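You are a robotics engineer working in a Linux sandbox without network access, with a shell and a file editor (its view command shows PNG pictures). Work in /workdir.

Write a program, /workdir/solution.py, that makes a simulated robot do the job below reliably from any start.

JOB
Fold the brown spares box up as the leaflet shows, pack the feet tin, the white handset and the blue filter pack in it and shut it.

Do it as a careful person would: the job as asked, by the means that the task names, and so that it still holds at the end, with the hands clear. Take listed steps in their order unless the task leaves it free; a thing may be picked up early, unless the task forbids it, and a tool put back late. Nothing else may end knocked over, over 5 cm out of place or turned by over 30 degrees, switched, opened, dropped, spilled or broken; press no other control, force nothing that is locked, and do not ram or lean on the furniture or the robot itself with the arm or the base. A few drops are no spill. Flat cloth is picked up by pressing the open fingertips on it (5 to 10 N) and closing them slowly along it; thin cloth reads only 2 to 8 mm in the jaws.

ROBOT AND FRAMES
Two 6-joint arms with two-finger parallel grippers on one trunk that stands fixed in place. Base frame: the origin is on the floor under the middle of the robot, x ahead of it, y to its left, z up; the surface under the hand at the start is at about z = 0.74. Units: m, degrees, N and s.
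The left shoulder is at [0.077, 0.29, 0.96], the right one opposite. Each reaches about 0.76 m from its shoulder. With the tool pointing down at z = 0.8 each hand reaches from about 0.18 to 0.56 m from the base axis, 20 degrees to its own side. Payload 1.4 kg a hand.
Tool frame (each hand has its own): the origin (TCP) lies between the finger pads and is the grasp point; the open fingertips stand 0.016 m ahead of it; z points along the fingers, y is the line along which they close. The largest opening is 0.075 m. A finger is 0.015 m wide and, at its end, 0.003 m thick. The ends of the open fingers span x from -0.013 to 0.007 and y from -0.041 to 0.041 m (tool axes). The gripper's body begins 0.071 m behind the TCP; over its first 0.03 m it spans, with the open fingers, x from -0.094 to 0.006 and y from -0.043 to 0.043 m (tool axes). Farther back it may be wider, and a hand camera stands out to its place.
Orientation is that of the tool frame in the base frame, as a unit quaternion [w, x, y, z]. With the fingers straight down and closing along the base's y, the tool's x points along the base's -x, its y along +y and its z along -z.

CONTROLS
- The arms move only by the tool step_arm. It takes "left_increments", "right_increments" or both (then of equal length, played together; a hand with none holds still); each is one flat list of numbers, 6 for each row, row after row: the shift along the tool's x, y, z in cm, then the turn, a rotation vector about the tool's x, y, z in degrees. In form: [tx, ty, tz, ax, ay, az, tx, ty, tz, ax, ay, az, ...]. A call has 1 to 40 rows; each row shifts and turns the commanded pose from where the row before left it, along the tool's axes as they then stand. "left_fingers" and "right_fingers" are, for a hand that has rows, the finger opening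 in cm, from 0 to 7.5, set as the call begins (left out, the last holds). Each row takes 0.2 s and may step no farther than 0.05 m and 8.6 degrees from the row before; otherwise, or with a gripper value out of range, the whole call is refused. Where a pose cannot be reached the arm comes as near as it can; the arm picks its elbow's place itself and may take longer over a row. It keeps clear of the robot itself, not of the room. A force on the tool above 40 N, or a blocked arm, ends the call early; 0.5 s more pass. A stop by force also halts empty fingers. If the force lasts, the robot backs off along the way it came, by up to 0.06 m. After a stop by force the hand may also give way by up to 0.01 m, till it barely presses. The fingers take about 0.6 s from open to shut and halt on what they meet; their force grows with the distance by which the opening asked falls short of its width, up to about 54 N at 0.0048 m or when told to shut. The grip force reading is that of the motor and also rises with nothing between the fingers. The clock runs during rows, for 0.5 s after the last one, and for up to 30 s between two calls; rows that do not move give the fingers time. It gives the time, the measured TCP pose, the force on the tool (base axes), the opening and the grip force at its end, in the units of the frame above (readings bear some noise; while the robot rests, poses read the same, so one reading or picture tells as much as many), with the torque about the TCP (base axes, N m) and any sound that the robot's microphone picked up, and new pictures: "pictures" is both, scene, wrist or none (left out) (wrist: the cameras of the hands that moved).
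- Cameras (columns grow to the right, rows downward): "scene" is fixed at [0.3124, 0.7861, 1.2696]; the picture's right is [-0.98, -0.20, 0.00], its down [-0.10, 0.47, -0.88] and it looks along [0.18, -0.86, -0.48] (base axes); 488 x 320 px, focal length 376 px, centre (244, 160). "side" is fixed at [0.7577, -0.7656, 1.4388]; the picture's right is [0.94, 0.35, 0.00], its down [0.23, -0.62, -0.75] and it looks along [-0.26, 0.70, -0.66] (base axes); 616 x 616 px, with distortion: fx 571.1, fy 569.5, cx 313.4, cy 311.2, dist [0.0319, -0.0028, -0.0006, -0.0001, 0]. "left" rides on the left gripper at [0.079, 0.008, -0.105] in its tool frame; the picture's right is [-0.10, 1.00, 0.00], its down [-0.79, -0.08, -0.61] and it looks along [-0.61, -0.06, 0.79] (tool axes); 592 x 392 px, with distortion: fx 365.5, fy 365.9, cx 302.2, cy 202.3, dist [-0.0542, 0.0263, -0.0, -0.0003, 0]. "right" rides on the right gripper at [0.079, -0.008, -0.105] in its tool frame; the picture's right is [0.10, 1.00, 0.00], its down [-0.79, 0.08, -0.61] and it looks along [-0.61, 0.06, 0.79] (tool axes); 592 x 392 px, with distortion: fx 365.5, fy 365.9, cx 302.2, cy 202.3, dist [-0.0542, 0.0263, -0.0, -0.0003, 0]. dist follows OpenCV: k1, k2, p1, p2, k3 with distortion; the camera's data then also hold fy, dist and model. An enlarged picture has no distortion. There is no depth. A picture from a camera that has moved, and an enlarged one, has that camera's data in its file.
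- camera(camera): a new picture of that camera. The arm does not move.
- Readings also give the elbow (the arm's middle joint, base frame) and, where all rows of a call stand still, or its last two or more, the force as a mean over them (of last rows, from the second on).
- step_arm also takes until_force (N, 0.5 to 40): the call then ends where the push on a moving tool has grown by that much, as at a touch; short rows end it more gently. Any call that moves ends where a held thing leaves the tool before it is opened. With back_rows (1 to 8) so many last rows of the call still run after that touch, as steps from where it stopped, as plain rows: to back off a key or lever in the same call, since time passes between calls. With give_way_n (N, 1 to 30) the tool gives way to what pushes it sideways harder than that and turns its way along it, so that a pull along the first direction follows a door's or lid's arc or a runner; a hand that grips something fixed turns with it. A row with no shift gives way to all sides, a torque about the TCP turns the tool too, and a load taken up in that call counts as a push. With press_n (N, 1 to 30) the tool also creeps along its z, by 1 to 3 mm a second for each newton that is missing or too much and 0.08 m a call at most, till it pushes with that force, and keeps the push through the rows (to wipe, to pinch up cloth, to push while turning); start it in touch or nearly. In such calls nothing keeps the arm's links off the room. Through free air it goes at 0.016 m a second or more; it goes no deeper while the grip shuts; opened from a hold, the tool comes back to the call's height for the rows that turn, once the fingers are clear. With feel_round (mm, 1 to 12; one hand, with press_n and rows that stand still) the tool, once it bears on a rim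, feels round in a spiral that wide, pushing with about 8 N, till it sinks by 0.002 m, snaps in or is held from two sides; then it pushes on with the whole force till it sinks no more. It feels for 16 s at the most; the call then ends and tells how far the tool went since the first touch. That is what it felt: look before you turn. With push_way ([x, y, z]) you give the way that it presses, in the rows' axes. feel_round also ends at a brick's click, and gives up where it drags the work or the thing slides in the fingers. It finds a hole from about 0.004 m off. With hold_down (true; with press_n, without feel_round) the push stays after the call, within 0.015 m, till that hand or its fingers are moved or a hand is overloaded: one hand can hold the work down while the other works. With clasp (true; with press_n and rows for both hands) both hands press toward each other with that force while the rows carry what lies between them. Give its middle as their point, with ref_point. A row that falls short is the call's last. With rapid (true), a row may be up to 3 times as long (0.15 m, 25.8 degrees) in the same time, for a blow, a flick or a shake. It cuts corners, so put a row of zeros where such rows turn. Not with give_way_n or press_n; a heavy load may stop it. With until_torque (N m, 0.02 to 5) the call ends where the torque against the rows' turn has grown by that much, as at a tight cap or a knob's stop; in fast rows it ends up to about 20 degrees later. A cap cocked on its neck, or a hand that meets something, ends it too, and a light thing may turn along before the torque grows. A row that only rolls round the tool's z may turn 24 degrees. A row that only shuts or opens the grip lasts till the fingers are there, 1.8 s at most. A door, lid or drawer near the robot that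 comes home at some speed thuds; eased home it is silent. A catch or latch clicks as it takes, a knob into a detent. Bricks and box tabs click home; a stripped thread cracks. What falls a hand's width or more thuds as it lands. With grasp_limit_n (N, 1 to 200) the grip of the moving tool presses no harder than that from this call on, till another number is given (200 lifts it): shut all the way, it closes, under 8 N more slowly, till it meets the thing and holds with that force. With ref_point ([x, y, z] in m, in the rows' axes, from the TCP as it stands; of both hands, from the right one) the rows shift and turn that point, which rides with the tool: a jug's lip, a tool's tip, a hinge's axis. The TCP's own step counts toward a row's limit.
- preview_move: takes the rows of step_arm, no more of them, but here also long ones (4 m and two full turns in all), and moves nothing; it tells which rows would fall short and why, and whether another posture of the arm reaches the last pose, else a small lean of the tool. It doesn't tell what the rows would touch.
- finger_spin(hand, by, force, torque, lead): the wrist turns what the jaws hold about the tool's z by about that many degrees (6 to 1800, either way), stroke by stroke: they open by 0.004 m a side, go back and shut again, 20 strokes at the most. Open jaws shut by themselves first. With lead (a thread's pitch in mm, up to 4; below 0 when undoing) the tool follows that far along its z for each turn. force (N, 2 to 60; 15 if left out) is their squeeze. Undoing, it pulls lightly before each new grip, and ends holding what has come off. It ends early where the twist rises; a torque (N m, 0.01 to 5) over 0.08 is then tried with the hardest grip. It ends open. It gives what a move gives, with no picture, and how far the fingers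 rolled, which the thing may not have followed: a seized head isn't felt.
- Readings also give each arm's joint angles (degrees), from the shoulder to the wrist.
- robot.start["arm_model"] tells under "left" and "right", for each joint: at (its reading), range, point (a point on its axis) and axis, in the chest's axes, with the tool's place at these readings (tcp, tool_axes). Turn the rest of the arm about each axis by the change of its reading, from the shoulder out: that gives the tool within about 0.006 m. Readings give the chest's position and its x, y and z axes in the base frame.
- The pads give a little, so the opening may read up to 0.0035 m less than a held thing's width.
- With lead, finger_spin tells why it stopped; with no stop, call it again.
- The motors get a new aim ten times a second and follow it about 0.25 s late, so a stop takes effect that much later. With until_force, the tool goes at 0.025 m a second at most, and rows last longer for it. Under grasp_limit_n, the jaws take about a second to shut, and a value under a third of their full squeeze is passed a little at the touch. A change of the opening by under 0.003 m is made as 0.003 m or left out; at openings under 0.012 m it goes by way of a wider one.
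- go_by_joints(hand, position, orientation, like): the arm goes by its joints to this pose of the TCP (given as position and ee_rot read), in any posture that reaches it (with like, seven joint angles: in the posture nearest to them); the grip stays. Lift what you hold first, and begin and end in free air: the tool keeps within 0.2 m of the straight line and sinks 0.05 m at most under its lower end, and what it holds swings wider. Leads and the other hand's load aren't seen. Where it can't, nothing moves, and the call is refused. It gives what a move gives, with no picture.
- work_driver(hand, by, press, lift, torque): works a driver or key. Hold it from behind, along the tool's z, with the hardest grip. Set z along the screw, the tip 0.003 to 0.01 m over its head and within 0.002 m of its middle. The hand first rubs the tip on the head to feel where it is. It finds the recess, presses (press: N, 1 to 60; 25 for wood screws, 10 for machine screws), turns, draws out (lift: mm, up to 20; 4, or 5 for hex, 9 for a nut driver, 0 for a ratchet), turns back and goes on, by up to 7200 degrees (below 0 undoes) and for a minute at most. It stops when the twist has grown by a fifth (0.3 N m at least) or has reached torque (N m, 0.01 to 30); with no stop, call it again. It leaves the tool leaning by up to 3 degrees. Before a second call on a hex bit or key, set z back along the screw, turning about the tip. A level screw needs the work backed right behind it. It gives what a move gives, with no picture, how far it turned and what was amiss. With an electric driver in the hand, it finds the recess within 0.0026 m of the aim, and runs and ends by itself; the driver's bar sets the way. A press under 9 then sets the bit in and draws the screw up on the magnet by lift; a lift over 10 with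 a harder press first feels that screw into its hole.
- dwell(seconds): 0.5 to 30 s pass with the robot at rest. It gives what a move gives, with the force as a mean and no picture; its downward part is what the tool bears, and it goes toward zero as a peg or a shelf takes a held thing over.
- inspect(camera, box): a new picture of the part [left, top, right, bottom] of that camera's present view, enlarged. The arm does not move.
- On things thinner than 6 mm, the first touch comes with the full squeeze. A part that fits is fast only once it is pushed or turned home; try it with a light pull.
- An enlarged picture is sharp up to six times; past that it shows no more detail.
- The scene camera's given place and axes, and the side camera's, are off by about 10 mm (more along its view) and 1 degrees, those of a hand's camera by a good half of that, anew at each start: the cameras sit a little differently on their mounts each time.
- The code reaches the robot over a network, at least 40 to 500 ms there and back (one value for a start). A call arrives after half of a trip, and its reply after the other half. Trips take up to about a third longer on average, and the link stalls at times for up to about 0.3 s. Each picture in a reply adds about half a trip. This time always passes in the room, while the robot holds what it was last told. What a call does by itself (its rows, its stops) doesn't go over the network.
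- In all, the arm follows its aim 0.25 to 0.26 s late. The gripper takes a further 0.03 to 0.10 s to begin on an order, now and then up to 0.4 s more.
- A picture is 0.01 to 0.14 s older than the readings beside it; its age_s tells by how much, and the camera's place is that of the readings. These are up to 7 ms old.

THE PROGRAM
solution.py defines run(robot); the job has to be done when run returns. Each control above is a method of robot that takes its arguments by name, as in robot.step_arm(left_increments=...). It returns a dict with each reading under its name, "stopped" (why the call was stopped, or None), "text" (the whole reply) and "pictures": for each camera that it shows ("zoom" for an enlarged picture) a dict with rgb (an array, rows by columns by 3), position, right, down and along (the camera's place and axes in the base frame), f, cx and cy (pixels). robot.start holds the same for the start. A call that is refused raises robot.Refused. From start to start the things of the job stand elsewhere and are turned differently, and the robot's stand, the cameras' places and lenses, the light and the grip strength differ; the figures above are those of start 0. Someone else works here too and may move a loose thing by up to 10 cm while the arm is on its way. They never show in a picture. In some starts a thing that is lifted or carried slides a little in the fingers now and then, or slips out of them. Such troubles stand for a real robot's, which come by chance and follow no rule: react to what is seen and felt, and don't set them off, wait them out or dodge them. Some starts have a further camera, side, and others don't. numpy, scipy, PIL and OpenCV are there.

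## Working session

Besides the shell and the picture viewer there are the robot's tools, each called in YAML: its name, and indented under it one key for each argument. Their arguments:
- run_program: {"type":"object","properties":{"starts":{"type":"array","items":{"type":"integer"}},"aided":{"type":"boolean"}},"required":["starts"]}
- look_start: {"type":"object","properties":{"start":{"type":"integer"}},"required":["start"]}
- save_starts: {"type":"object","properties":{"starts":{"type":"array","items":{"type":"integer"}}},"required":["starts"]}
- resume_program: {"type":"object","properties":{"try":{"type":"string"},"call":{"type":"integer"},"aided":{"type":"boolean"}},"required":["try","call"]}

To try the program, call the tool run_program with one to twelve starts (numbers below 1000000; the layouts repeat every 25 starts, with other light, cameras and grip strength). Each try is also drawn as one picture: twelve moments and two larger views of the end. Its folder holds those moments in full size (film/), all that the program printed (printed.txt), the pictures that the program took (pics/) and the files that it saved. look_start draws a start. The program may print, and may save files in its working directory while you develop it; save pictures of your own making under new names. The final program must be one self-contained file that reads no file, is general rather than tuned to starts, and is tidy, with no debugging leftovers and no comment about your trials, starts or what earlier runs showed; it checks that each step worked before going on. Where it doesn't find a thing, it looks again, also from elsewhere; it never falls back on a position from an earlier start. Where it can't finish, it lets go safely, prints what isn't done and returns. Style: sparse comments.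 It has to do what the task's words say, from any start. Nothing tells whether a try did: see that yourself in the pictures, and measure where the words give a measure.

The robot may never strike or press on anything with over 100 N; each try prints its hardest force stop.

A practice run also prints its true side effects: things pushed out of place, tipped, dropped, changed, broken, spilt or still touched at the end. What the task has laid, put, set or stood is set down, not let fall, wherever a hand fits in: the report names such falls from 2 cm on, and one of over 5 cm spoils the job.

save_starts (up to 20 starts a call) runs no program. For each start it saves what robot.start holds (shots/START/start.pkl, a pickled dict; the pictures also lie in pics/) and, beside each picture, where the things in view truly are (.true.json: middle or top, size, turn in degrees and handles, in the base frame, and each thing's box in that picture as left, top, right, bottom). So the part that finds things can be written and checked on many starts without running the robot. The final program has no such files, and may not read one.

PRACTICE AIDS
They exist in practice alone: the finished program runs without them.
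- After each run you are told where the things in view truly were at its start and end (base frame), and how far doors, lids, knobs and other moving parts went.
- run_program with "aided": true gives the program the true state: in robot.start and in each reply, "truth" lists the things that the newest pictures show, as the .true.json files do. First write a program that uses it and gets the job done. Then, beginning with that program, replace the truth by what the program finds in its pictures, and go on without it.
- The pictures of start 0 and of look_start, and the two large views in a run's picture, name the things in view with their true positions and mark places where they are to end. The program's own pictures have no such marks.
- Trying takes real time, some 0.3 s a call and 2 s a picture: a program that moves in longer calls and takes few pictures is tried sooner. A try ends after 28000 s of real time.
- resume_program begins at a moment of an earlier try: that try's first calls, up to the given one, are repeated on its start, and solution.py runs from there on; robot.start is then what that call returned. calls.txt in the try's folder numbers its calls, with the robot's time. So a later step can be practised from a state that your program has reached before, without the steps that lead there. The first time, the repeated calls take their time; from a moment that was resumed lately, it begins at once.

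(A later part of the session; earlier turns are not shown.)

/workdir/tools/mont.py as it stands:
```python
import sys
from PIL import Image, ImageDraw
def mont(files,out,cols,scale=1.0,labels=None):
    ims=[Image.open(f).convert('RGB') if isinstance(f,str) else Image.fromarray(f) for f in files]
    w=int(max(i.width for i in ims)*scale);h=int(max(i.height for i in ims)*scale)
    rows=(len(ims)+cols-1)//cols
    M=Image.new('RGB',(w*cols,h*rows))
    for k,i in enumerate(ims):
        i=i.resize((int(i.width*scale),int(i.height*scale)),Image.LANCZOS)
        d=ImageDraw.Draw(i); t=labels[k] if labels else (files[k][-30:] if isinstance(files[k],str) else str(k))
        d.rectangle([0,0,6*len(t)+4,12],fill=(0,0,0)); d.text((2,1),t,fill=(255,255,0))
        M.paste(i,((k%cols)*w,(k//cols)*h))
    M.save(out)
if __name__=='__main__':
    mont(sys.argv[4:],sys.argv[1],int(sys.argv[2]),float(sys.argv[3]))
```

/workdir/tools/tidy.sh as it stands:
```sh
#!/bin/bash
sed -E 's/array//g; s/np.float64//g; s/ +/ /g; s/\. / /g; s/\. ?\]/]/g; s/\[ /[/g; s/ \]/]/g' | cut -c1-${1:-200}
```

View /workdir/view/a160.png

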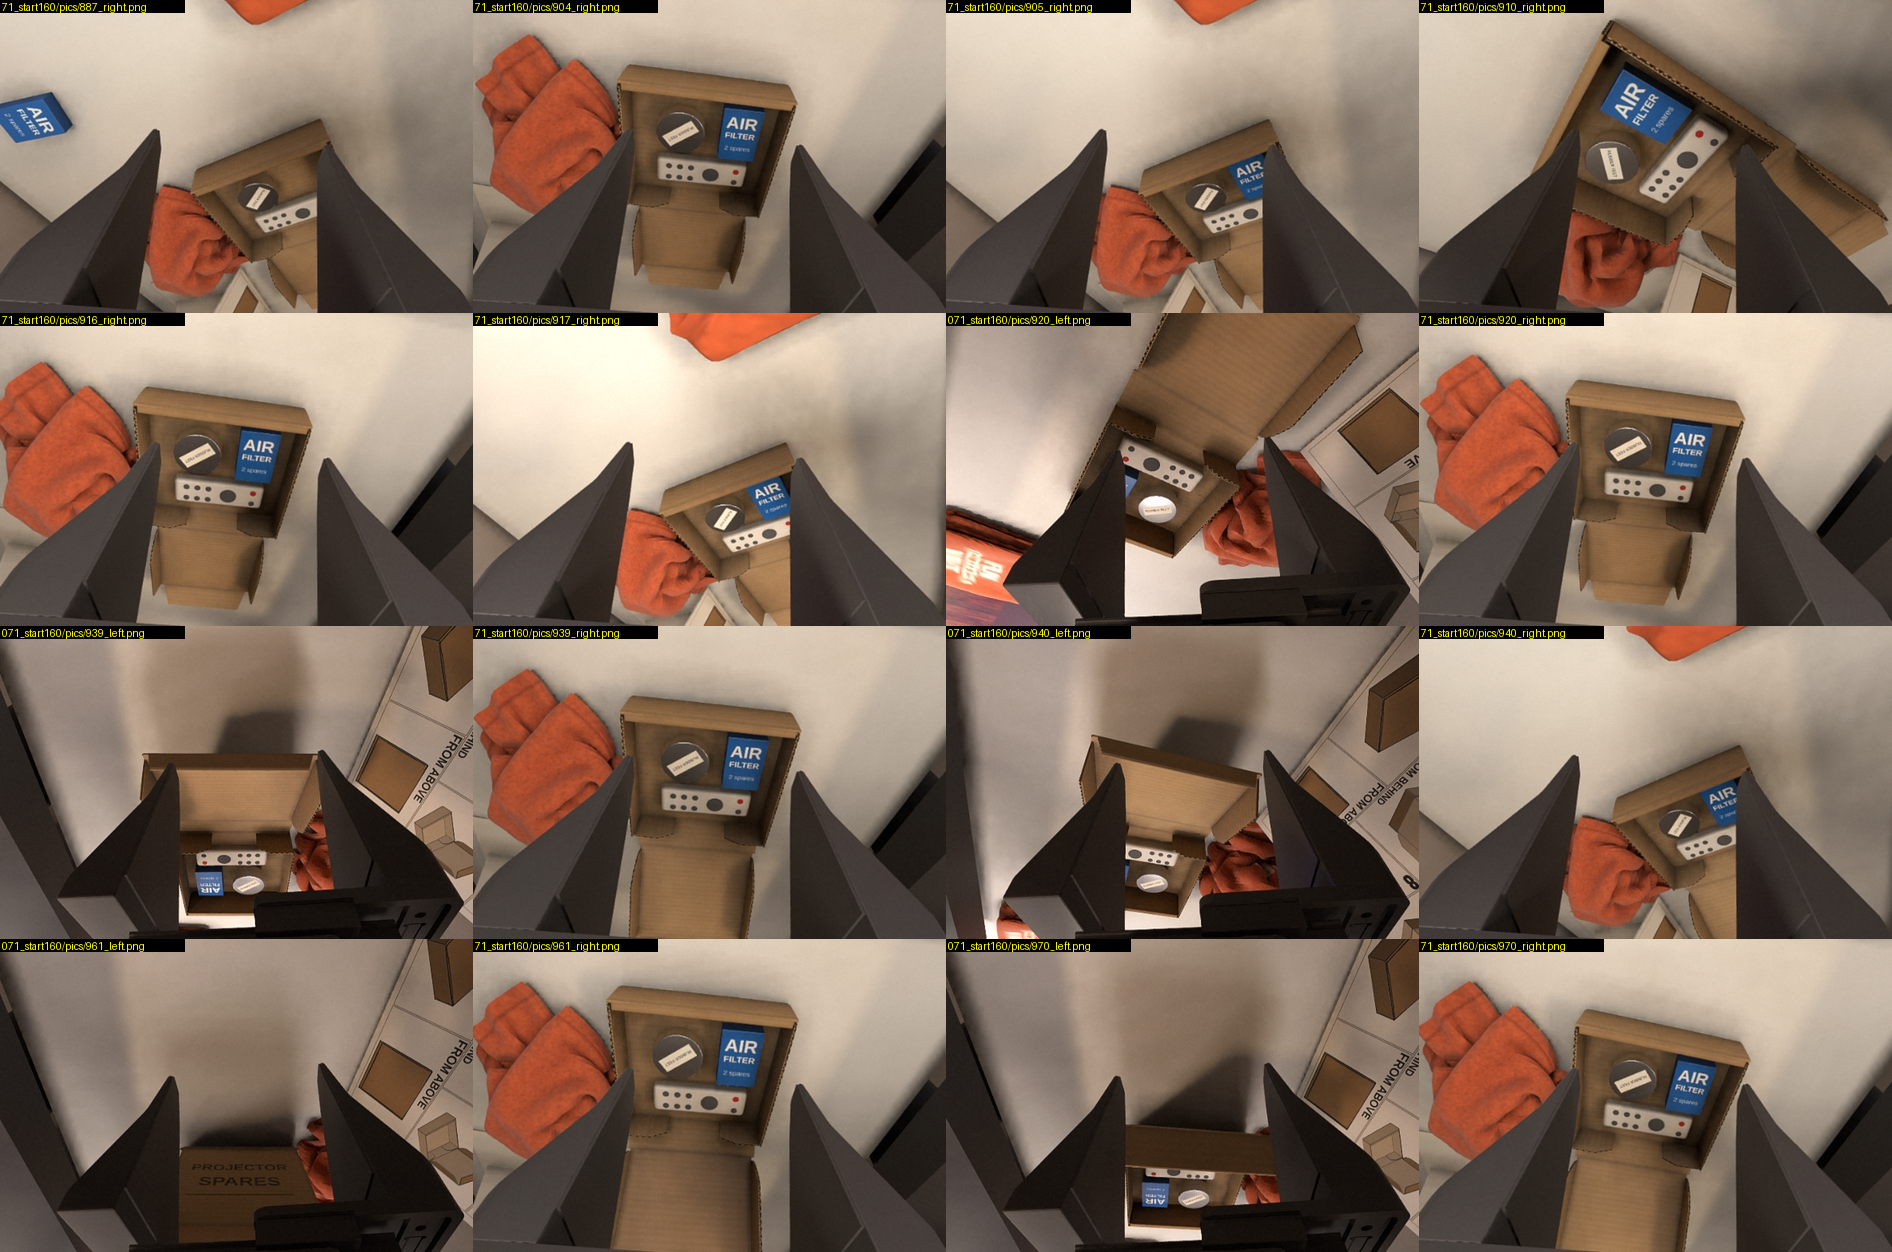

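```bash
cd /workdir; ls runs/071_start160/pics | grep png | sort -n | tail -34 | tr '\n' ' '; echo; grep -rh "would meet the other arm" runs/*/printed.txt runs/*/out.txt 2>/dev/null | cut -c1-260 | sed 's/row [0-9]*//g' | sort | uniq -c | sort -rn | head -30; echo; grep -rh "short by" runs/06*/printed.txt runs/07*/printed.txt runs/05*/out.txt runs/06*/out.txt 2>/dev/null | cut -c1-330 | head -30; cat exp/dev.py
```

```text
962_left.png 962_right.png 970_left.png 970_right.png 971_left.png 971_right.png 972_left.png 972_right.png 973_left.png 973_right.png 1003_left.png 1003_right.png 1004_left.png 1004_right.png 1033_left.png 1033_right.png 1034_left.png 1034_right.png 1035_left.png 1035_right.png 1036_left.png 1036_right.png 1046_left.png 1046_right.png 1047_left.png 1047_right.png 1048_left.png 1048_right.png 1049_left.png 1049_right.png 1050_left.png 1050_right.png 1051_left.png 1051_right.png 
      2 raising a side: right hand would fall short: , 9, 10 (: the arm would meet the other arm; short by 0.012 m and 0.0 degrees; no clear posture reaches the last pose from here; it does with the tool turned by [0.0, -15.0, 0.0] degrees about the base axe
      2 raising a side: left hand would fall short: , 8, 9 (: the arm would meet the other arm; short by 0.005 m and 1.0 degrees; no clear posture reaches the last pose from here; it does with the tool turned by [0.0, -15.0, -1.0] degrees about the base axes
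      1 turning an ear in: right hand out of reach, approached as far as the arm can:  (: the arm would meet the other arm; short by 0.01 m and 1.0 degrees)
      1 turning an ear in: right hand out of reach, approached as far as the arm can:  (: the arm would meet the other arm; short by 0.006 m and 1.0 degrees)
      1 shutting the lid: right hand out of reach, approached as far as the arm can:  (: the arm would meet the other arm; short by 0.006 m and 0.0 degrees)
      1 shutting the lid: right hand out of reach, approached as far as the arm can:  (: the arm would meet the other arm; short by 0.003 m and 0.0 degrees)
      1 shutting the lid: left hand would fall short:  (: the arm would meet the other arm; short by 0.007 m and 0.0 degrees; another posture of the arm reaches the last pose)
      1 right hand would fall short:  (: the arm would meet the other arm; short by 0.164 m and 0.0 degrees; another posture of the arm reaches the last pose)
      1 right hand would fall short:  (: the arm would meet the other arm; short by 0.129 m and 0.0 degrees; another posture of the arm reaches the last pose)
      1 right hand would fall short:  (: the arm would meet the other arm; short by 0.029 m and 0.0 degrees; another posture of the arm reaches the last pose)
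      1 right hand would fall short:  (: the arm would meet the other arm; short by 0.025 m and 0.0 degrees; another posture of the arm reaches the last pose)
      1 right hand would fall short:  (: the arm would meet the other arm; short by 0.021 m and 1.0 degrees; no clear posture reaches the last pose from here; it does with the tool turned by [6.0, -14.0, 0.0] degrees about the base axes)
      1 right hand would fall short:  (: the arm would meet the other arm; short by 0.011 m and 1.0 degrees; no clear posture reaches the last pose from here; it does with the tool turned by [6.0, -14.0, 0.0] degrees about the base axes)
      1 right hand would fall short:  (: the arm would meet the other arm; short by 0.008 m and 0.0 degrees; another posture of the arm reaches the last pose)
      1 raising a side: right hand would fall short: , 9, 10 (: the arm would meet the other arm; short by 0.011 m and 1.0 degrees; no clear posture reaches the last pose from here; it does with the tool turned by [0.0, -15.0, 0.0] degrees about the base axe
      1 raising a side: right hand would fall short: , 9, 10 (: the arm would meet the other arm; short by 0.008 m and 0.0 degrees; no clear posture reaches the last pose from here; it does with the tool turned by [0.0, -15.0, 0.0] degrees about the base axe
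      1 raising a side: right hand would fall short: , 9, 10 (: the arm would meet the other arm; short by 0.005 m and 0.0 degrees; no clear posture reaches the last pose from here; it does with the tool turned by [0.0, -15.0, 0.0] degrees about the base axe
      1 raising a side: right hand would fall short: , 9 (: the arm would meet the other arm; short by 0.008 m and 0.0 degrees; no clear posture reaches the last pose from here; it does with the tool turned by [0.0, -15.0, 0.0] degrees about the base axes)
      1 raising a side: right hand would fall short: , 9 (: the arm would meet the other arm; short by 0.007 m and 0.0 degrees; no clear posture reaches the last pose from here; it does with the tool turned by [0.0, -15.0, 0.0] degrees about the base axes)
      1 raising a side: right hand would fall short: , 9 (: the arm would meet the other arm; short by 0.005 m and 0.0 degrees; no clear posture reaches the last pose from here; it does with the tool turned by [0.0, -15.0, 0.0] degrees about the base axes)
      1 raising a side: left hand would fall short: , 9, 10 (: the arm would meet the other arm; short by 0.029 m and 2.0 degrees; no clear posture reaches the last pose from here; it does with the tool turned by [0.0, -15.0, -1.0] degrees about the base axe
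      1 raising a side: left hand would fall short: , 9, 10 (: the arm would meet the other arm; short by 0.021 m and 1.0 degrees; no clear posture reaches the last pose from here; it does with the tool turned by [-1.0, -15.0, -1.0] degrees about the base ax
      1 raising a side: left hand would fall short: , 9, 10 (: the arm would meet the other arm; short by 0.017 m and 1.0 degrees; no clear posture reaches the last pose from here; it does with the tool turned by [-1.0, -15.0, -1.0] degrees about the base ax
      1 raising a side: left hand would fall short: , 9 (: the arm would meet the other arm; short by 0.021 m and 1.0 degrees; no clear posture reaches the last pose from here; it does with the tool turned by [-1.0, -15.0, -1.0] degrees about the base axes)
      1 raising a side: left hand would fall short: , 9 (: the arm would meet the other arm; short by 0.02 m and 1.0 degrees; no clear posture reaches the last pose from here; it does with the tool turned by [-1.0, -15.0, -1.0] degrees about the base axes)
      1 raising a side: left hand would fall short: , 9 (: the arm would meet the other arm; short by 0.018 m and 1.0 degrees; no clear posture reaches the last pose from here; it does with the tool turned by [-1.0, -15.0, -1.0] degrees about the base axes)
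      1 raising a side: left hand would fall short: , 9 (: the arm would meet the other arm; short by 0.017 m and 1.0 degrees; no clear posture reaches the last pose from here; it does with the tool turned by [-1.0, -15.0, -1.0] degrees about the base axes)
      1 raising a side: left hand would fall short: , 9 (: the arm would meet the other arm; short by 0.015 m and 1.0 degrees; no clear posture reaches the last pose from here; it does with the tool turned by [-1.0, -15.0, -1.0] degrees about the base axes)
      1 raising a side: left hand would fall short: , 8, 9, 10 (: the arm would meet the other arm; short by 0.008 m and 0.0 degrees; no clear posture reaches the last pose from here; it does with the tool turned by [-1.0, -15.0, -1.0] degrees about the base
      1 raising a side: left hand would fall short: , 8, 9 (: the arm would meet the other arm; short by 0.008 m and 1.0 degrees; no clear posture reaches the last pose from here; it does with the tool turned by [0.0, -15.0, -1.0] degrees about the base axes

shutting the lid: right hand out of reach, approached as far as the arm can: row 4 (row 4: the arm would meet the other arm; short by 0.003 m and 0.0 degrees)
raising a side: left hand would fall short: row 7, 8, 9, 10 (row 7: the arm would meet the other arm; short by 0.008 m and 0.0 degrees; no clear posture reaches the last pose from here; it does with the tool turned by [-1.0, -15.0, -1.0] degrees about the base axes)
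raising a side: left hand would fall short: row 8, 9 (row 8: the arm would meet the other arm; short by 0.02 m and 1.0 degrees; no clear posture reaches the last pose from here; it does with the tool turned by [-1.0, -15.0, -1.0] degrees about the base axes)
raising a side: left hand would fall short: row 8, 9 (row 8: the arm would meet the other arm; short by 0.015 m and 1.0 degrees; no clear posture reaches the last pose from here; it does with the tool turned by [-1.0, -15.0, -1.0] degrees about the base axes)
raising a side: left hand would fall short: row 8, 9 (row 8: the arm would meet the other arm; short by 0.017 m and 1.0 degrees; no clear posture reaches the last pose from here; it does with the tool turned by [-1.0, -15.0, -1.0] degrees about the base axes)
raising a side: left hand would fall short: row 8, 9 (row 8: the arm would meet the other arm; short by 0.018 m and 1.0 degrees; no clear posture reaches the last pose from here; it does with the tool turned by [-1.0, -15.0, -1.0] degrees about the base axes)
raising a side: left hand would fall short: row 8, 9, 10 (row 8: the arm would meet the other arm; short by 0.021 m and 1.0 degrees; no clear posture reaches the last pose from here; it does with the tool turned by [-1.0, -15.0, -1.0] degrees about the base axes)
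raising a side: left hand would fall short: row 8, 9, 10 (row 8: the arm would meet the other arm; short by 0.017 m and 1.0 degrees; no clear posture reaches the last pose from here; it does with the tool turned by [-1.0, -15.0, -1.0] degrees about the base axes)
raising a side: left hand would fall short: row 8, 9 (row 8: the arm would meet the other arm; short by 0.021 m and 1.0 degrees; no clear posture reaches the last pose from here; it does with the tool turned by [-1.0, -15.0, -1.0] degrees about the base axes)
raising a side: left hand would fall short: row 7, 8 (row 7: the arm would meet the other arm; short by 0.024 m and 1.0 degrees; no clear posture reaches the last pose from here; it does with the tool turned by [0.0, -15.0, -1.0] degrees about the base axes)
raising a side: left hand would fall short: row 7, 8 (row 7: the arm would meet the other arm; short by 0.025 m and 1.0 degrees; no clear posture reaches the last pose from here; it does with the tool turned by [0.0, -15.0, -1.0] degrees about the base axes)
raising a side: left hand would fall short: row 7, 8, 9 (row 7: the arm would meet the other arm; short by 0.005 m and 1.0 degrees; no clear posture reaches the last pose from here; it does with the tool turned by [0.0, -15.0, -1.0] degrees about the base axes)
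raising a side: left hand would fall short: row 8, 9, 10 (row 8: the arm would meet the other arm; short by 0.029 m and 2.0 degrees; no clear posture reaches the last pose from here; it does with the tool turned by [0.0, -15.0, -1.0] degrees about the base axes)
raising a side: left hand would fall short: row 7, 8, 9 (row 7: the arm would meet the other arm; short by 0.005 m and 1.0 degrees; no clear posture reaches the last pose from here; it does with the tool turned by [0.0, -15.0, -1.0] degrees about the base axes)
raising a side: left hand would fall short: row 7, 8, 9 (row 7: the arm would meet the other arm; short by 0.007 m and 1.0 degrees; no clear posture reaches the last pose from here; it does with the tool turned by [0.0, -15.0, -1.0] degrees about the base axes)
raising a side: left hand would fall short: row 7, 8, 9 (row 7: the arm would meet the other arm; short by 0.008 m and 1.0 degrees; no clear posture reaches the last pose from here; it does with the tool turned by [0.0, -15.0, -1.0] degrees about the base axes)
raising a side: left hand would fall short: row 7, 8 (row 7: the arm would meet the other arm; short by 0.035 m and 1.0 degrees; no clear posture reaches the last pose from here; it does with the tool turned by [0.0, -15.0, -1.0] degrees about the base axes)
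raising a side: right hand would fall short: row 8, 9 (row 8: the arm would meet the other arm; short by 0.007 m and 0.0 degrees; no clear posture reaches the last pose from here; it does with the tool turned by [0.0, -15.0, 0.0] degrees about the base axes)
raising a side: right hand would fall short: row 8, 9 (row 8: the arm would meet the other arm; short by 0.005 m and 0.0 degrees; no clear posture reaches the last pose from here; it does with the tool turned by [0.0, -15.0, 0.0] degrees about the base axes)
raising a side: right hand would fall short: row 8, 9, 10 (row 8: the arm would meet the other arm; short by 0.008 m and 0.0 degrees; no clear posture reaches the last pose from here; it does with the tool turned by [0.0, -15.0, 0.0] degrees about the base axes)
raising a side: right hand would fall short: row 8, 9, 10 (row 8: the arm would meet the other arm; short by 0.012 m and 0.0 degrees; no clear posture reaches the last pose from here; it does with the tool turned by [0.0, -15.0, 0.0] degrees about the base axes)
raising a side: right hand would fall short: row 8, 9 (row 8: the arm would meet the other arm; short by 0.008 m and 0.0 degrees; no clear posture reaches the last pose from here; it does with the tool turned by [0.0, -15.0, 0.0] degrees about the base axes)
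raising a side: right hand would fall short: row 8, 9, 10 (row 8: the arm would meet the other arm; short by 0.011 m and 1.0 degrees; no clear posture reaches the last pose from here; it does with the tool turned by [0.0, -15.0, 0.0] degrees about the base axes)
raising a side: right hand would fall short: row 8, 9, 10 (row 8: the arm would meet the other arm; short by 0.005 m and 0.0 degrees; no clear posture reaches the last pose from here; it does with the tool turned by [0.0, -15.0, 0.0] degrees about the base axes)
raising a side: right hand would fall short: row 8, 9, 10 (row 8: the arm would meet the other arm; short by 0.012 m and 0.0 degrees; no clear posture reaches the last pose from here; it does with the tool turned by [0.0, -15.0, 0.0] degrees about the base axes)
raising a side: right hand would fall short: row 1, 2 (row 1: the arm would meet the robot's body; short by 0.004 m and 4.0 degrees; no clear posture reaches the last pose from here; it does with the tool turned by [-2.0, 15.0, -2.0] degrees about the base axes)
looking: left hand would fall short: row 15 (row 15: the arm would meet the robot's body; short by 0.022 m and 6.0 degrees; no clear posture reaches the last pose from here; it does with the tool turned by [-14.0, 6.0, 2.0] degrees about the base axes)
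sliding the box: left hand would fall short: row 7 (row 7: the arm would meet the robot's body; short by 0.003 m and 1.0 degrees; no clear posture reaches the last pose from here; it does with the tool turned by [-15.0, 3.0, 0.0] degrees about the base axes)
sliding the box: left hand would fall short: row 15 (row 15: the arm would meet the robot's body; short by 0.015 m and 2.0 degrees; no clear posture reaches the last pose from here)
sliding the box: right hand would fall short: row 12, 13, 14, 15 (row 12: the arm would meet the robot's body; short by 0.004 m and 1.0 degrees; no clear posture reaches the last pose from here; it does with the tool turned by [-15.0, -1.0, 0.0] degrees about the base axes)


import zlib, pickle, traceback, builtins, time
_out=open('out.txt','w');T0=time.time()
def print(*a):
    if 'stopped in row' not in str(a[0]): builtins.print(*a,file=_out,flush=True)
np.set_printoptions(precision=1, suppress=True, linewidth=200)
def short(n): return n if isinstance(n,str) else n[0][0]+'NF'[n[1]<0]+('' if len(n)<3 else 'bf'[n[2]<0])
def true_name(n,m):
    if isinstance(n,str): return {'front':'front wall','ridge':'wall top','inner':'inner wall','back':'back wall','lid':'lid','flap':'lid flap'}.get(n)
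    w='right' if n[1]*m>0 else 'left'
    return {'side':w+' side','wing':w+' lid wing','ear':w+(' back ear' if n[-1]>0 else ' front ear')}.get(n[0])
class Log:
    def __init__(s,robot):
        s._r=robot; s.start=robot.start; s.Refused=robot.Refused; s.T={}; s.fresh=set(); s.log=[('start',{},s.strip(robot.start))]; s.old={}; s.npic=0
    def strip(s,r):
        s.T.update({t['name']:t for t in r.get('truth',[])})
        if 'truth' in r: s.fresh={t['name'] for t in r['truth']}
        return {k:v for k,v in r.items() if k!='pictures'}
    def __getattr__(s,n):
        def f(**k):
            if time.time()-T0>60*opt('LIMIT',70): raise Failed('REAL TIME LIMIT')
            r=getattr(s._r,n)(**k); s.log.append((n,k,s.strip(r)))
            if r.get('heard'): print('   heard',r['heard'])
            if r.get('stopped'): print('   STOP',[(x.name,x.lineno) for x in traceback.extract_stack() if x.name in {**vars(Folder),**vars(Mover)} or x.name in('withdraw','clear','views_from')][:1],'+%d'%(len(s.log)-1),r['stopped'].split(':',1)[-1][:52])
            return r
        return f
    def angles(s,m): return {n:s.T[k]['now'] for n in PANELS if (k:='brown spares box '+str(true_name(n,m))) in s.T}
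    def place(s):
        T=s.T;b=T['brown spares box'];y=np.radians(b['yaw']);R2=rot(2,y)[:2,:2];M=[[1,0,0],[0,1,0],[0,0,.057]];r=[0,0,0]
        for n,p in (('right side',(.0865,0)),('left side',(-.0865,0)),('back wall',(0,.0865)),('front wall',(0,-.0865))):
            if 'brown spares box '+n in s.fresh:
                d=R2@p;M+=[[1,0,-d[1]],[0,1,d[0]]];r+=list(vec(*T['brown spares box '+n]['pivot'][:2])-b['centre'][:2]-d)
        return np.r_[b['centre'][:2],y+np.pi/2]+np.linalg.lstsq(M,r,rcond=None)[0]
def pl(p): return '%.0f,%.0f,%.1f'%(p[0]*1000,p[1]*1000,wrap(np.degrees(p[2])))
def opt(k,d=None): return globals().get(k,d)
def tp(p): return '-' if p is None else '%.0f,%.0f,%.0f'%(p[0]*1000,p[1]*1000,wrap(p[2]))
class Dev(Job):
    def __init__(s,robot):
        s.R=Log(robot);super().__init__(s.R);s.marks={};s.n0=0;s.old={};s.looks=[];s.shots=[];s.tf=(vec(0,0,0),vec(0,0,0));s.busy=''
        if opt('SIM'):
            s.arms.cal={h:np.r_[np.zeros(17),-1,-1] for h in HANDS};SAG[:]=0;PLAY[:]=1e-5;DROOP[:]=0
            def find(t,*a): t.place=s.true_thing(t);return True
            Thing.find=find;Box.agreement=lambda *a:1;Table.update=lambda *a:0
        if opt('STATE'):
            m=pickle.loads(zlib.decompress(STATE));s.n0=m['call'];s.arms.__dict__.update(m['arms']);s.R.T=m['T'];s.box.__dict__.update(m['box']);s.__dict__.update(m['job'])
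            for t,p in zip(s.things,m['things']): t.place=p
            s.make_table(*m['table'])
    def make_table(s,edge,top,cloth):
        t=s.table=Table.__new__(Table);t.points=level_grid(t.LOW,t.HIGH,t.CELL,TABLE);t.edge=edge
        if top is None: top=t.points[...,0]>edge;cloth=top&False;t.off_cloth=1+0.*top;t.heaps=np.zeros((0,3))
        t.inland=t.CELL*signed_distance(~top);t.cloth=cloth;t.update([],False)
    def n(s): return s.n0+len(s.R.log)-1
    def mark(s,name,say=True):
        s.marks[name]=zlib.compress(pickle.dumps(dict(call=s.n(),T=s.R.T,arms={k:v for k,v in s.arms.__dict__.items() if k not in('robot','reading')},box=s.box.__dict__,
            things=[t.place for t in s.things],table=(s.table.edge,s.table.inland>0,s.table.cloth),
            job={k:v for k,v in s.__dict__.items() if k not in('R','arms','box','marks','n0','old','looks','shots','things','tin','table')})))
        if say: pickle.dump(s.marks,open('marks.pkl','wb'));print('==',name,s.n(),'%.0fmin'%((time.time()-T0)/60))
    def mine(s,p):
        a,b=s.tf;return np.r_[b[:2]+rot(2,b[2]-a[2])[:2,:2]@(p[:2]-a[:2]),p[2]+b[2]-a[2]]
    def true_place(s): return s.mine(s.R.place())
    def true_thing(s,t):
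        if t.name in s.R.T: d=s.R.T[t.name];p=s.mine(vec(*d['centre'][:2],np.radians(d['yaw']+90*(not t.round))));return p*(1,1,180/np.pi)
    def changes(s,place,angles,key):
        d={'at':pl(place),**{short(n):str(round(a)) for n,a in angles.items()}};o=s.old.get(key,{});s.old[key]=d
        return ' '.join(f'{k}={v}' for k,v in d.items() if o.get(k,'0')!=v)
    def true(s,key='t'): return s.changes(s.true_place(),s.R.angles(s.box.mirror),key) if s.R.T else ''
    def adopt(s): s.box.place=s.true_place();s.box.angles.update(s.R.angles(s.box.mirror))
    def newest_views(s,poses):
        if opt('SIM'): return []
        V=super().newest_views(poses)
        for v in V: v.n=s.n();s.shots.append(dict(n=s.n(),hand=v.hand,way=v.way,i=len(s.R.log)-1))
        return V
    def say_things(s):
        o=[]
        for t in s.things:
            T=s.true_thing(t);last=s.old.get(t.name)
            if t.place is not None and (last is None or np.hypot(*(t.place-last)[:2])>.008):
                s.old[t.name]=t.place.copy();o.append(t.name.split()[-1][:4]+'='+tp(t.place)+('' if T is None or np.hypot(*(T-t.place)[:2])<.005 else '!'+tp(T)))
        for n in ('orange t-shirt','folded orange t-shirt'):
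            if n in s.R.T:
                c=1000*vec(*s.R.T[n]['centre'][:2]);d=c-s.old.setdefault(n,c)
                if np.hypot(*d-s.old.get(n+'d',0))>4: s.old[n+'d']=d;o.append('%s%+.0f%+.0f'%(n[:4].upper(),*d))
        return ' '.join(o)
    def survey(s):
        if opt('SIM'):
            s.box.mirror=1 if np.sin(s.R.place()[2])<0 else -1;s.adopt();s.make_table(opt('EDGE',.2),None,None);[t.find() for t in s.things];return
        V=super().survey()
        if s.R.T: s.tf=(s.R.place(),s.box.place.copy())
        print('found',pl(s.box.place),'agree %.2f'%s.box.agreement(V),pl(s.tf[0]),'edge %.3f'%s.table.edge,s.say_things())
        return V
    def locate(s,t):
        super().locate(t);x=s.say_things()
        if x: print(s.n(),x)
    def attempt(s,what,step,*v):
        s.mark(s.n(),False);s.busy=str(s.n())+' '+(step.__name__ if step.__name__[0]!='<' else what.split()[0])
        if step==s.slide: s.busy+=' '+pl(v[0])
        if step==s.tug: s.busy+=' '+tp(v[0])+' at '+tp(v[1])
        super().attempt(what,step,*v)
    def look(s,creases=(),hoped=None):
        before=(s.box.place.copy(),dict(s.box.angles));k=len(s.shots)
        if opt('SIM') or opt('TRUTH'): s.box.follow=lambda *a:s.adopt()
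        try: V=super().look(creases,hoped)
        finally:
            s.box.__dict__.pop('follow',0)
            s.looks.append(dict(n=s.n(),shots=s.shots[k:],creases=creases,hoped=hoped,before=before,after=(s.box.place.copy(),dict(s.box.angles)),true=(s.true_place(),s.R.angles(s.box.mirror)) if s.R.T else None,fresh=s.R.fresh,cal=dict(s.arms.cal),mirror=s.box.mirror))
        off=''
        if s.R.T:
            d=s.box.place-s.true_place();d[2]=np.radians(wrap(np.degrees(d[2])));A=s.R.angles(s.box.mirror);o=s.old.get('off',{})
            bad={n:a for n,a in A.items() if abs(a-s.box.angles[n])>4};s.old['off']=bad
            off=' '.join([f'!at{pl(d)}']*bool(np.hypot(*d[:2])>.003 or abs(d[2])>.02)+[f'!{short(n)}={a:.0f}' for n,a in bad.items() if abs(a-o.get(n,999))>3 or n in creases])
        g=s.box.agreement(V)
        print(s.busy,'>',s.changes(s.box.place,s.box.angles,'v'),off,s.say_things(),'' if g>.85 and len(V)<5 else 'agree %.2f/%d'%(g,len(V)));s.true()
        if opt('SIM') and opt('SNAP'): SIM.snap(at=(0,.05,.03),fl=560,size=(330,250))
        return V
    def plan(s,stages,least=-10,**r):
        c=choose(s.arms,s.table.heaps,stages,r,s.rng,25+s.wariness);f=[x.name for x in traceback.extract_stack() if not x.name.startswith(('plan','<'))][-1]
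        if opt('VERBOSE') or c.room<8: print('  plan',f,*[f'{k}={v:.2g}' if isinstance(v,float) and abs(v)<1 else f'{k}={v:.0f}' if isinstance(v,float) else v for k,v in vars(c).items() if isinstance(v,(float,str,int)) and (opt('VERBOSE') or not k.startswith('hold'))])
        if c.room<least: raise Cramped('no room')
        return c
    def go(s,hand,*poses,**k):
        super().go(hand,*poses,**k);f=[x for x in traceback.extract_stack() if x.name in opt('TRACE',())]
        if f: B=s.box.frame;print(' ',s.n(),f[0].name[:5],hand[0],B.local(s.arms.pose(hand)[0]).round(),'w%.0f'%s.arms.opening(hand),np.round(s.arms.reading[hand+'_force']@B.axes),s.true())
def run(robot):
    J=Dev(robot);t=time.process_time();t0=time.strftime('%H:%M')
    try: body(J)
    except Failed as e: print('FAILED',e)
    except Exception: print(''.join(l+'\n' for l in traceback.format_exc().splitlines() if l.startswith('  File') or not l.startswith(' '))[-400:])
    finally:
        pickle.dump(J.marks,open('marks.pkl','wb'));pickle.dump(J.R.log,open('log.pkl','wb'));pickle.dump(dict(shots=J.shots,looks=J.looks,balances=J.balances,cal=J.arms.cal,tf=J.tf),open('looks.pkl','wb'));print('end',t0,time.strftime('%H:%M'),J.n(),'cpu %.0f'%(time.process_time()-t),J.true('e'))
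```

```bash
cd /workdir; P=runs/071_start160/pics; python3 tools/mont.py view/b160.png 4 0.7 $P/961_left.png $P/962_left.png $P/962_right.png $P/971_left.png $P/973_left.png $P/973_right.png $P/1003_left.png $P/1003_right.png $P/1004_left.png $P/1004_right.png $P/1033_left.png $P/1033_right.png; awk '$1>=770{printf "%s:%s:%s ", $1,$2,($4=="step_arm"?"":$4)} END{print ""}' runs/071_start160/calls.txt; cat runs/071_start160/pics/939_left.json | head -c 600; echo; grep -rl "shutting the lid: right hand out of reach" runs/*/out.txt runs/*/printed.txt; ls runs/*/marks.pkl | tail -40 | tr '\n' ' '; cat tools/state.py; cat tools/dry.py | head -120
```

```text
770:1729.1: 771:1732.0: 772:1733.7: 773:1736.2: 774:1737.4: 775:1738.7: 776:1740.0: 777:1741.9: 778:1743.2: 779:1744.6: 780:1745.9: 781:1749.2: 782:1752.1: 783:1753.9:go_by_joints 784:1755.0:go_by_joints 785:1758.2: 786:1761.1: 787:1763.3:go_by_joints 788:1764.4:go_by_joints 789:1767.3: 790:1771.7: 791:1774.7: 792:1777.0: 793:1779.6: 794:1783.1: 795:1785.4: 796:1785.7:preview_move 797:1792.0: 798:1794.3: 799:1796.2: 800:1797.8: 801:1800.5: 802:1805.9: 803:1808.8: 804:1810.4:go_by_joints 805:1811.4:go_by_joints 806:1814.1: 807:1816.4: 808:1819.7: 809:1823.0: 810:1826.4: 811:1829.0: 812:1831.8: 813:1836.5: 814:1838.8: 815:1839.2:preview_move 816:1843.1: 817:1845.4: 818:1847.3: 819:1848.9: 820:1851.7: 821:1855.1: 822:1858.0: 823:1859.5:go_by_joints 824:1860.6:go_by_joints 825:1863.2: 826:1866.5: 827:1870.6: 828:1873.7: 829:1876.0: 830:1878.6: 831:1882.9: 832:1885.4: 833:1885.8:preview_move 834:1889.8: 835:1891.9: 836:1893.8: 837:1895.5: 838:1898.2: 839:1901.5: 840:1904.4: 841:1906.0:go_by_joints 842:1907.0:go_by_joints 843:1909.6: 844:1912.2: 845:1915.9: 846:1917.4: 847:1920.1: 848:1922.7: 849:1924.9: 850:1929.3: 851:1932.2: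 852:1933.8:go_by_joints 853:1934.8:go_by_joints 854:1938.0: 855:1940.9: 856:1943.1:go_by_joints 857:1944.2:go_by_joints 858:1948.7: 859:1950.6: 860:1952.3: 861:1954.8: 862:1957.9: 863:1960.0: 864:1961.5: 865:1965.5: 866:1969.3: 867:1975.8: 868:1979.7: 869:1981.4: 870:1983.2: 871:1984.7: 872:1986.2: 873:1990.5: 874:1993.4: 875:1998.0:go_by_joints 876:1999.0:go_by_joints 877:2003.4: 878:2005.3: 879:2007.0: 880:2009.0: 881:2012.7: 882:2015.6: 883:2023.5: 884:2025.0: 885:2028.0: 886:2029.8: 887:2031.5: 888:2032.8: 889:2034.5: 890:2035.8: 891:2037.2: 892:2038.9: 893:2040.0:go_by_joints 894:2044.3: 895:2047.2: 896:2052.2:go_by_joints 897:2053.3:go_by_joints 898:2057.0: 899:2058.5: 900:2061.2: 901:2063.7: 902:2065.8: 903:2070.1: 904:2072.9: 905:2075.9: 906:2078.8: 907:2080.8:go_by_joints 908:2081.9:go_by_joints 909:2086.3: 910:2088.2: 911:2089.9: 912:2091.9: 913:2095.9: 914:2098.7: 915:2104.7: 916:2105.9: 917:2108.8: 918:2110.7: 919:2112.4: 920:2114.3: 921:2117.0: 922:2118.9: 923:2121.3: 924:2123.6: 925:2126.1: 926:2128.0: 927:2129.3: 928:2130.6: 929:2132.0: 930:2133.5: 931:2134.8: 932:2136.4: 933:2137.9: 934:2139.4: 935:2143.7: 936:2146.6: 937:2151.4:go_by_joints 938:2152.4:go_by_joints 939:2156.8: 940:2158.7: 941:2160.4: 942:2162.5: 943:2165.6: 944:2168.4: 945:2176.3: 946:2177.6: 947:2180.5: 948:2182.4: 949:2184.5: 950:2186.4: 951:2189.1: 952:2190.9: 953:2193.6: 954:2195.9: 955:2198.4: 956:2200.3: 957:2201.6: 958:2202.8: 959:2204.3: 960:2205.8: 961:2207.1: 962:2208.8: 963:2210.2: 964:2211.7: 965:2216.0: 966:2218.9: 967:2225.2: 968:2228.0: 969:2236.3:go_by_joints 970:2237.4:go_by_joints 971:2242.2: 972:2243.7: 973:2246.4: 974:2249.5: 975:2251.6: 976:2253.0: 977:2257.3: 978:2260.2: 979:2263.3: 980:2266.3: 981:2270.8: 982:2273.7: 
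{"position": [0.3816, 0.3103, 1.0635], "right": [0.994, 0.1075, 0.0215], "down": [0.0797, -0.843, 0.5321], "along": [0.0753, -0.5271, -0.8465], "f": 365.5, "cx": 302.2, "cy": 202.3, "fy": 365.9, "dist": [-0.0542, 0.0263, -0.0, -0.0003, 0], "model": "radial", "age_s": 0.044}
runs/067_start110/out.txt
runs/071_start160/printed.txt
runs/061_start33/marks.pkl runs/061_start34/marks.pkl runs/061_start39/marks.pkl runs/061_start42/marks.pkl runs/061_start43/marks.pkl runs/061_start46/marks.pkl runs/061_start49/marks.pkl runs/063_start122/marks.pkl runs/063_start25/marks.pkl runs/063_start27/marks.pkl runs/063_start40/marks.pkl runs/063_start44/marks.pkl runs/063_start45/marks.pkl runs/063_start60/marks.pkl runs/064_start25/marks.pkl runs/064_start27/marks.pkl runs/064_start40/marks.pkl runs/064_start44/marks.pkl runs/064_start45/marks.pkl runs/064_start60/marks.pkl runs/066_start102/marks.pkl runs/066_start27/marks.pkl runs/066_start52/marks.pkl runs/066_start69/marks.pkl runs/066_start70/marks.pkl runs/066_start77/marks.pkl runs/066_start85/marks.pkl runs/067_start102/marks.pkl runs/067_start110/marks.pkl runs/067_start27/marks.pkl runs/067_start52/marks.pkl runs/067_start70/marks.pkl runs/067_start77/marks.pkl runs/067_start85/marks.pkl runs/067_start95/marks.pkl runs/069_start126/marks.pkl runs/069_start128/marks.pkl runs/069_start131/marks.pkl runs/069_start134/marks.pkl runs/069_start153/marks.pkl exec(open('/workdir/tools/lib.py').read())
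import zlib,traceback
def job(run,mark):
    m=pickle.loads(zlib.decompress(pickle.load(open(rdir(run)+'/marks.pkl','rb'))[mark]));log=getlog(run)
    class R:
        start=log[m['call']][2];Refused=KeyError
        def step_arm(s,**k): return dict(s.start,stopped=None)
        def go_by_joints(s,**k): return s.start
        def preview_move(s,**k): return dict(text='')
    J=Job(R());J.arms.__dict__.update(m['arms']);J.box.__dict__.update(m['box']);J.__dict__.update({k:v for k,v in m['job'].items() if k in('rng','retries','wariness','balances')})
    t=J.table=Table.__new__(Table);t.points=level_grid(t.LOW,t.HIGH,t.CELL,TABLE);t.edge,top,t.cloth=m['table'];t.inland=t.CELL*signed_distance(~top);t.update([],False)
    for th,p in zip(J.things,m['things']): th.place=p
    return J
import sys,os,time,runpy
sys.path.insert(0,'/workdir/tools')
from sim import *
from mont import mont
os.makedirs('/tmp/dry',exist_ok=True);os.chdir('/tmp/dry')
S=eval('Sim(%s)'%(sys.argv[1] if len(sys.argv)>1 else ''));t=time.time()
runpy.run_path('/workdir/solution.py',dict(SIM=S))['run'](S)
if S.shots: mont(S.shots[-12:],'/workdir/view/m.png',min(4,len(S.shots)))
os.system("cat /tmp/dry/out.txt | /workdir/tools/tidy.sh");print('sim',round(S.d.time),'s in',round(time.time()-t))
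```

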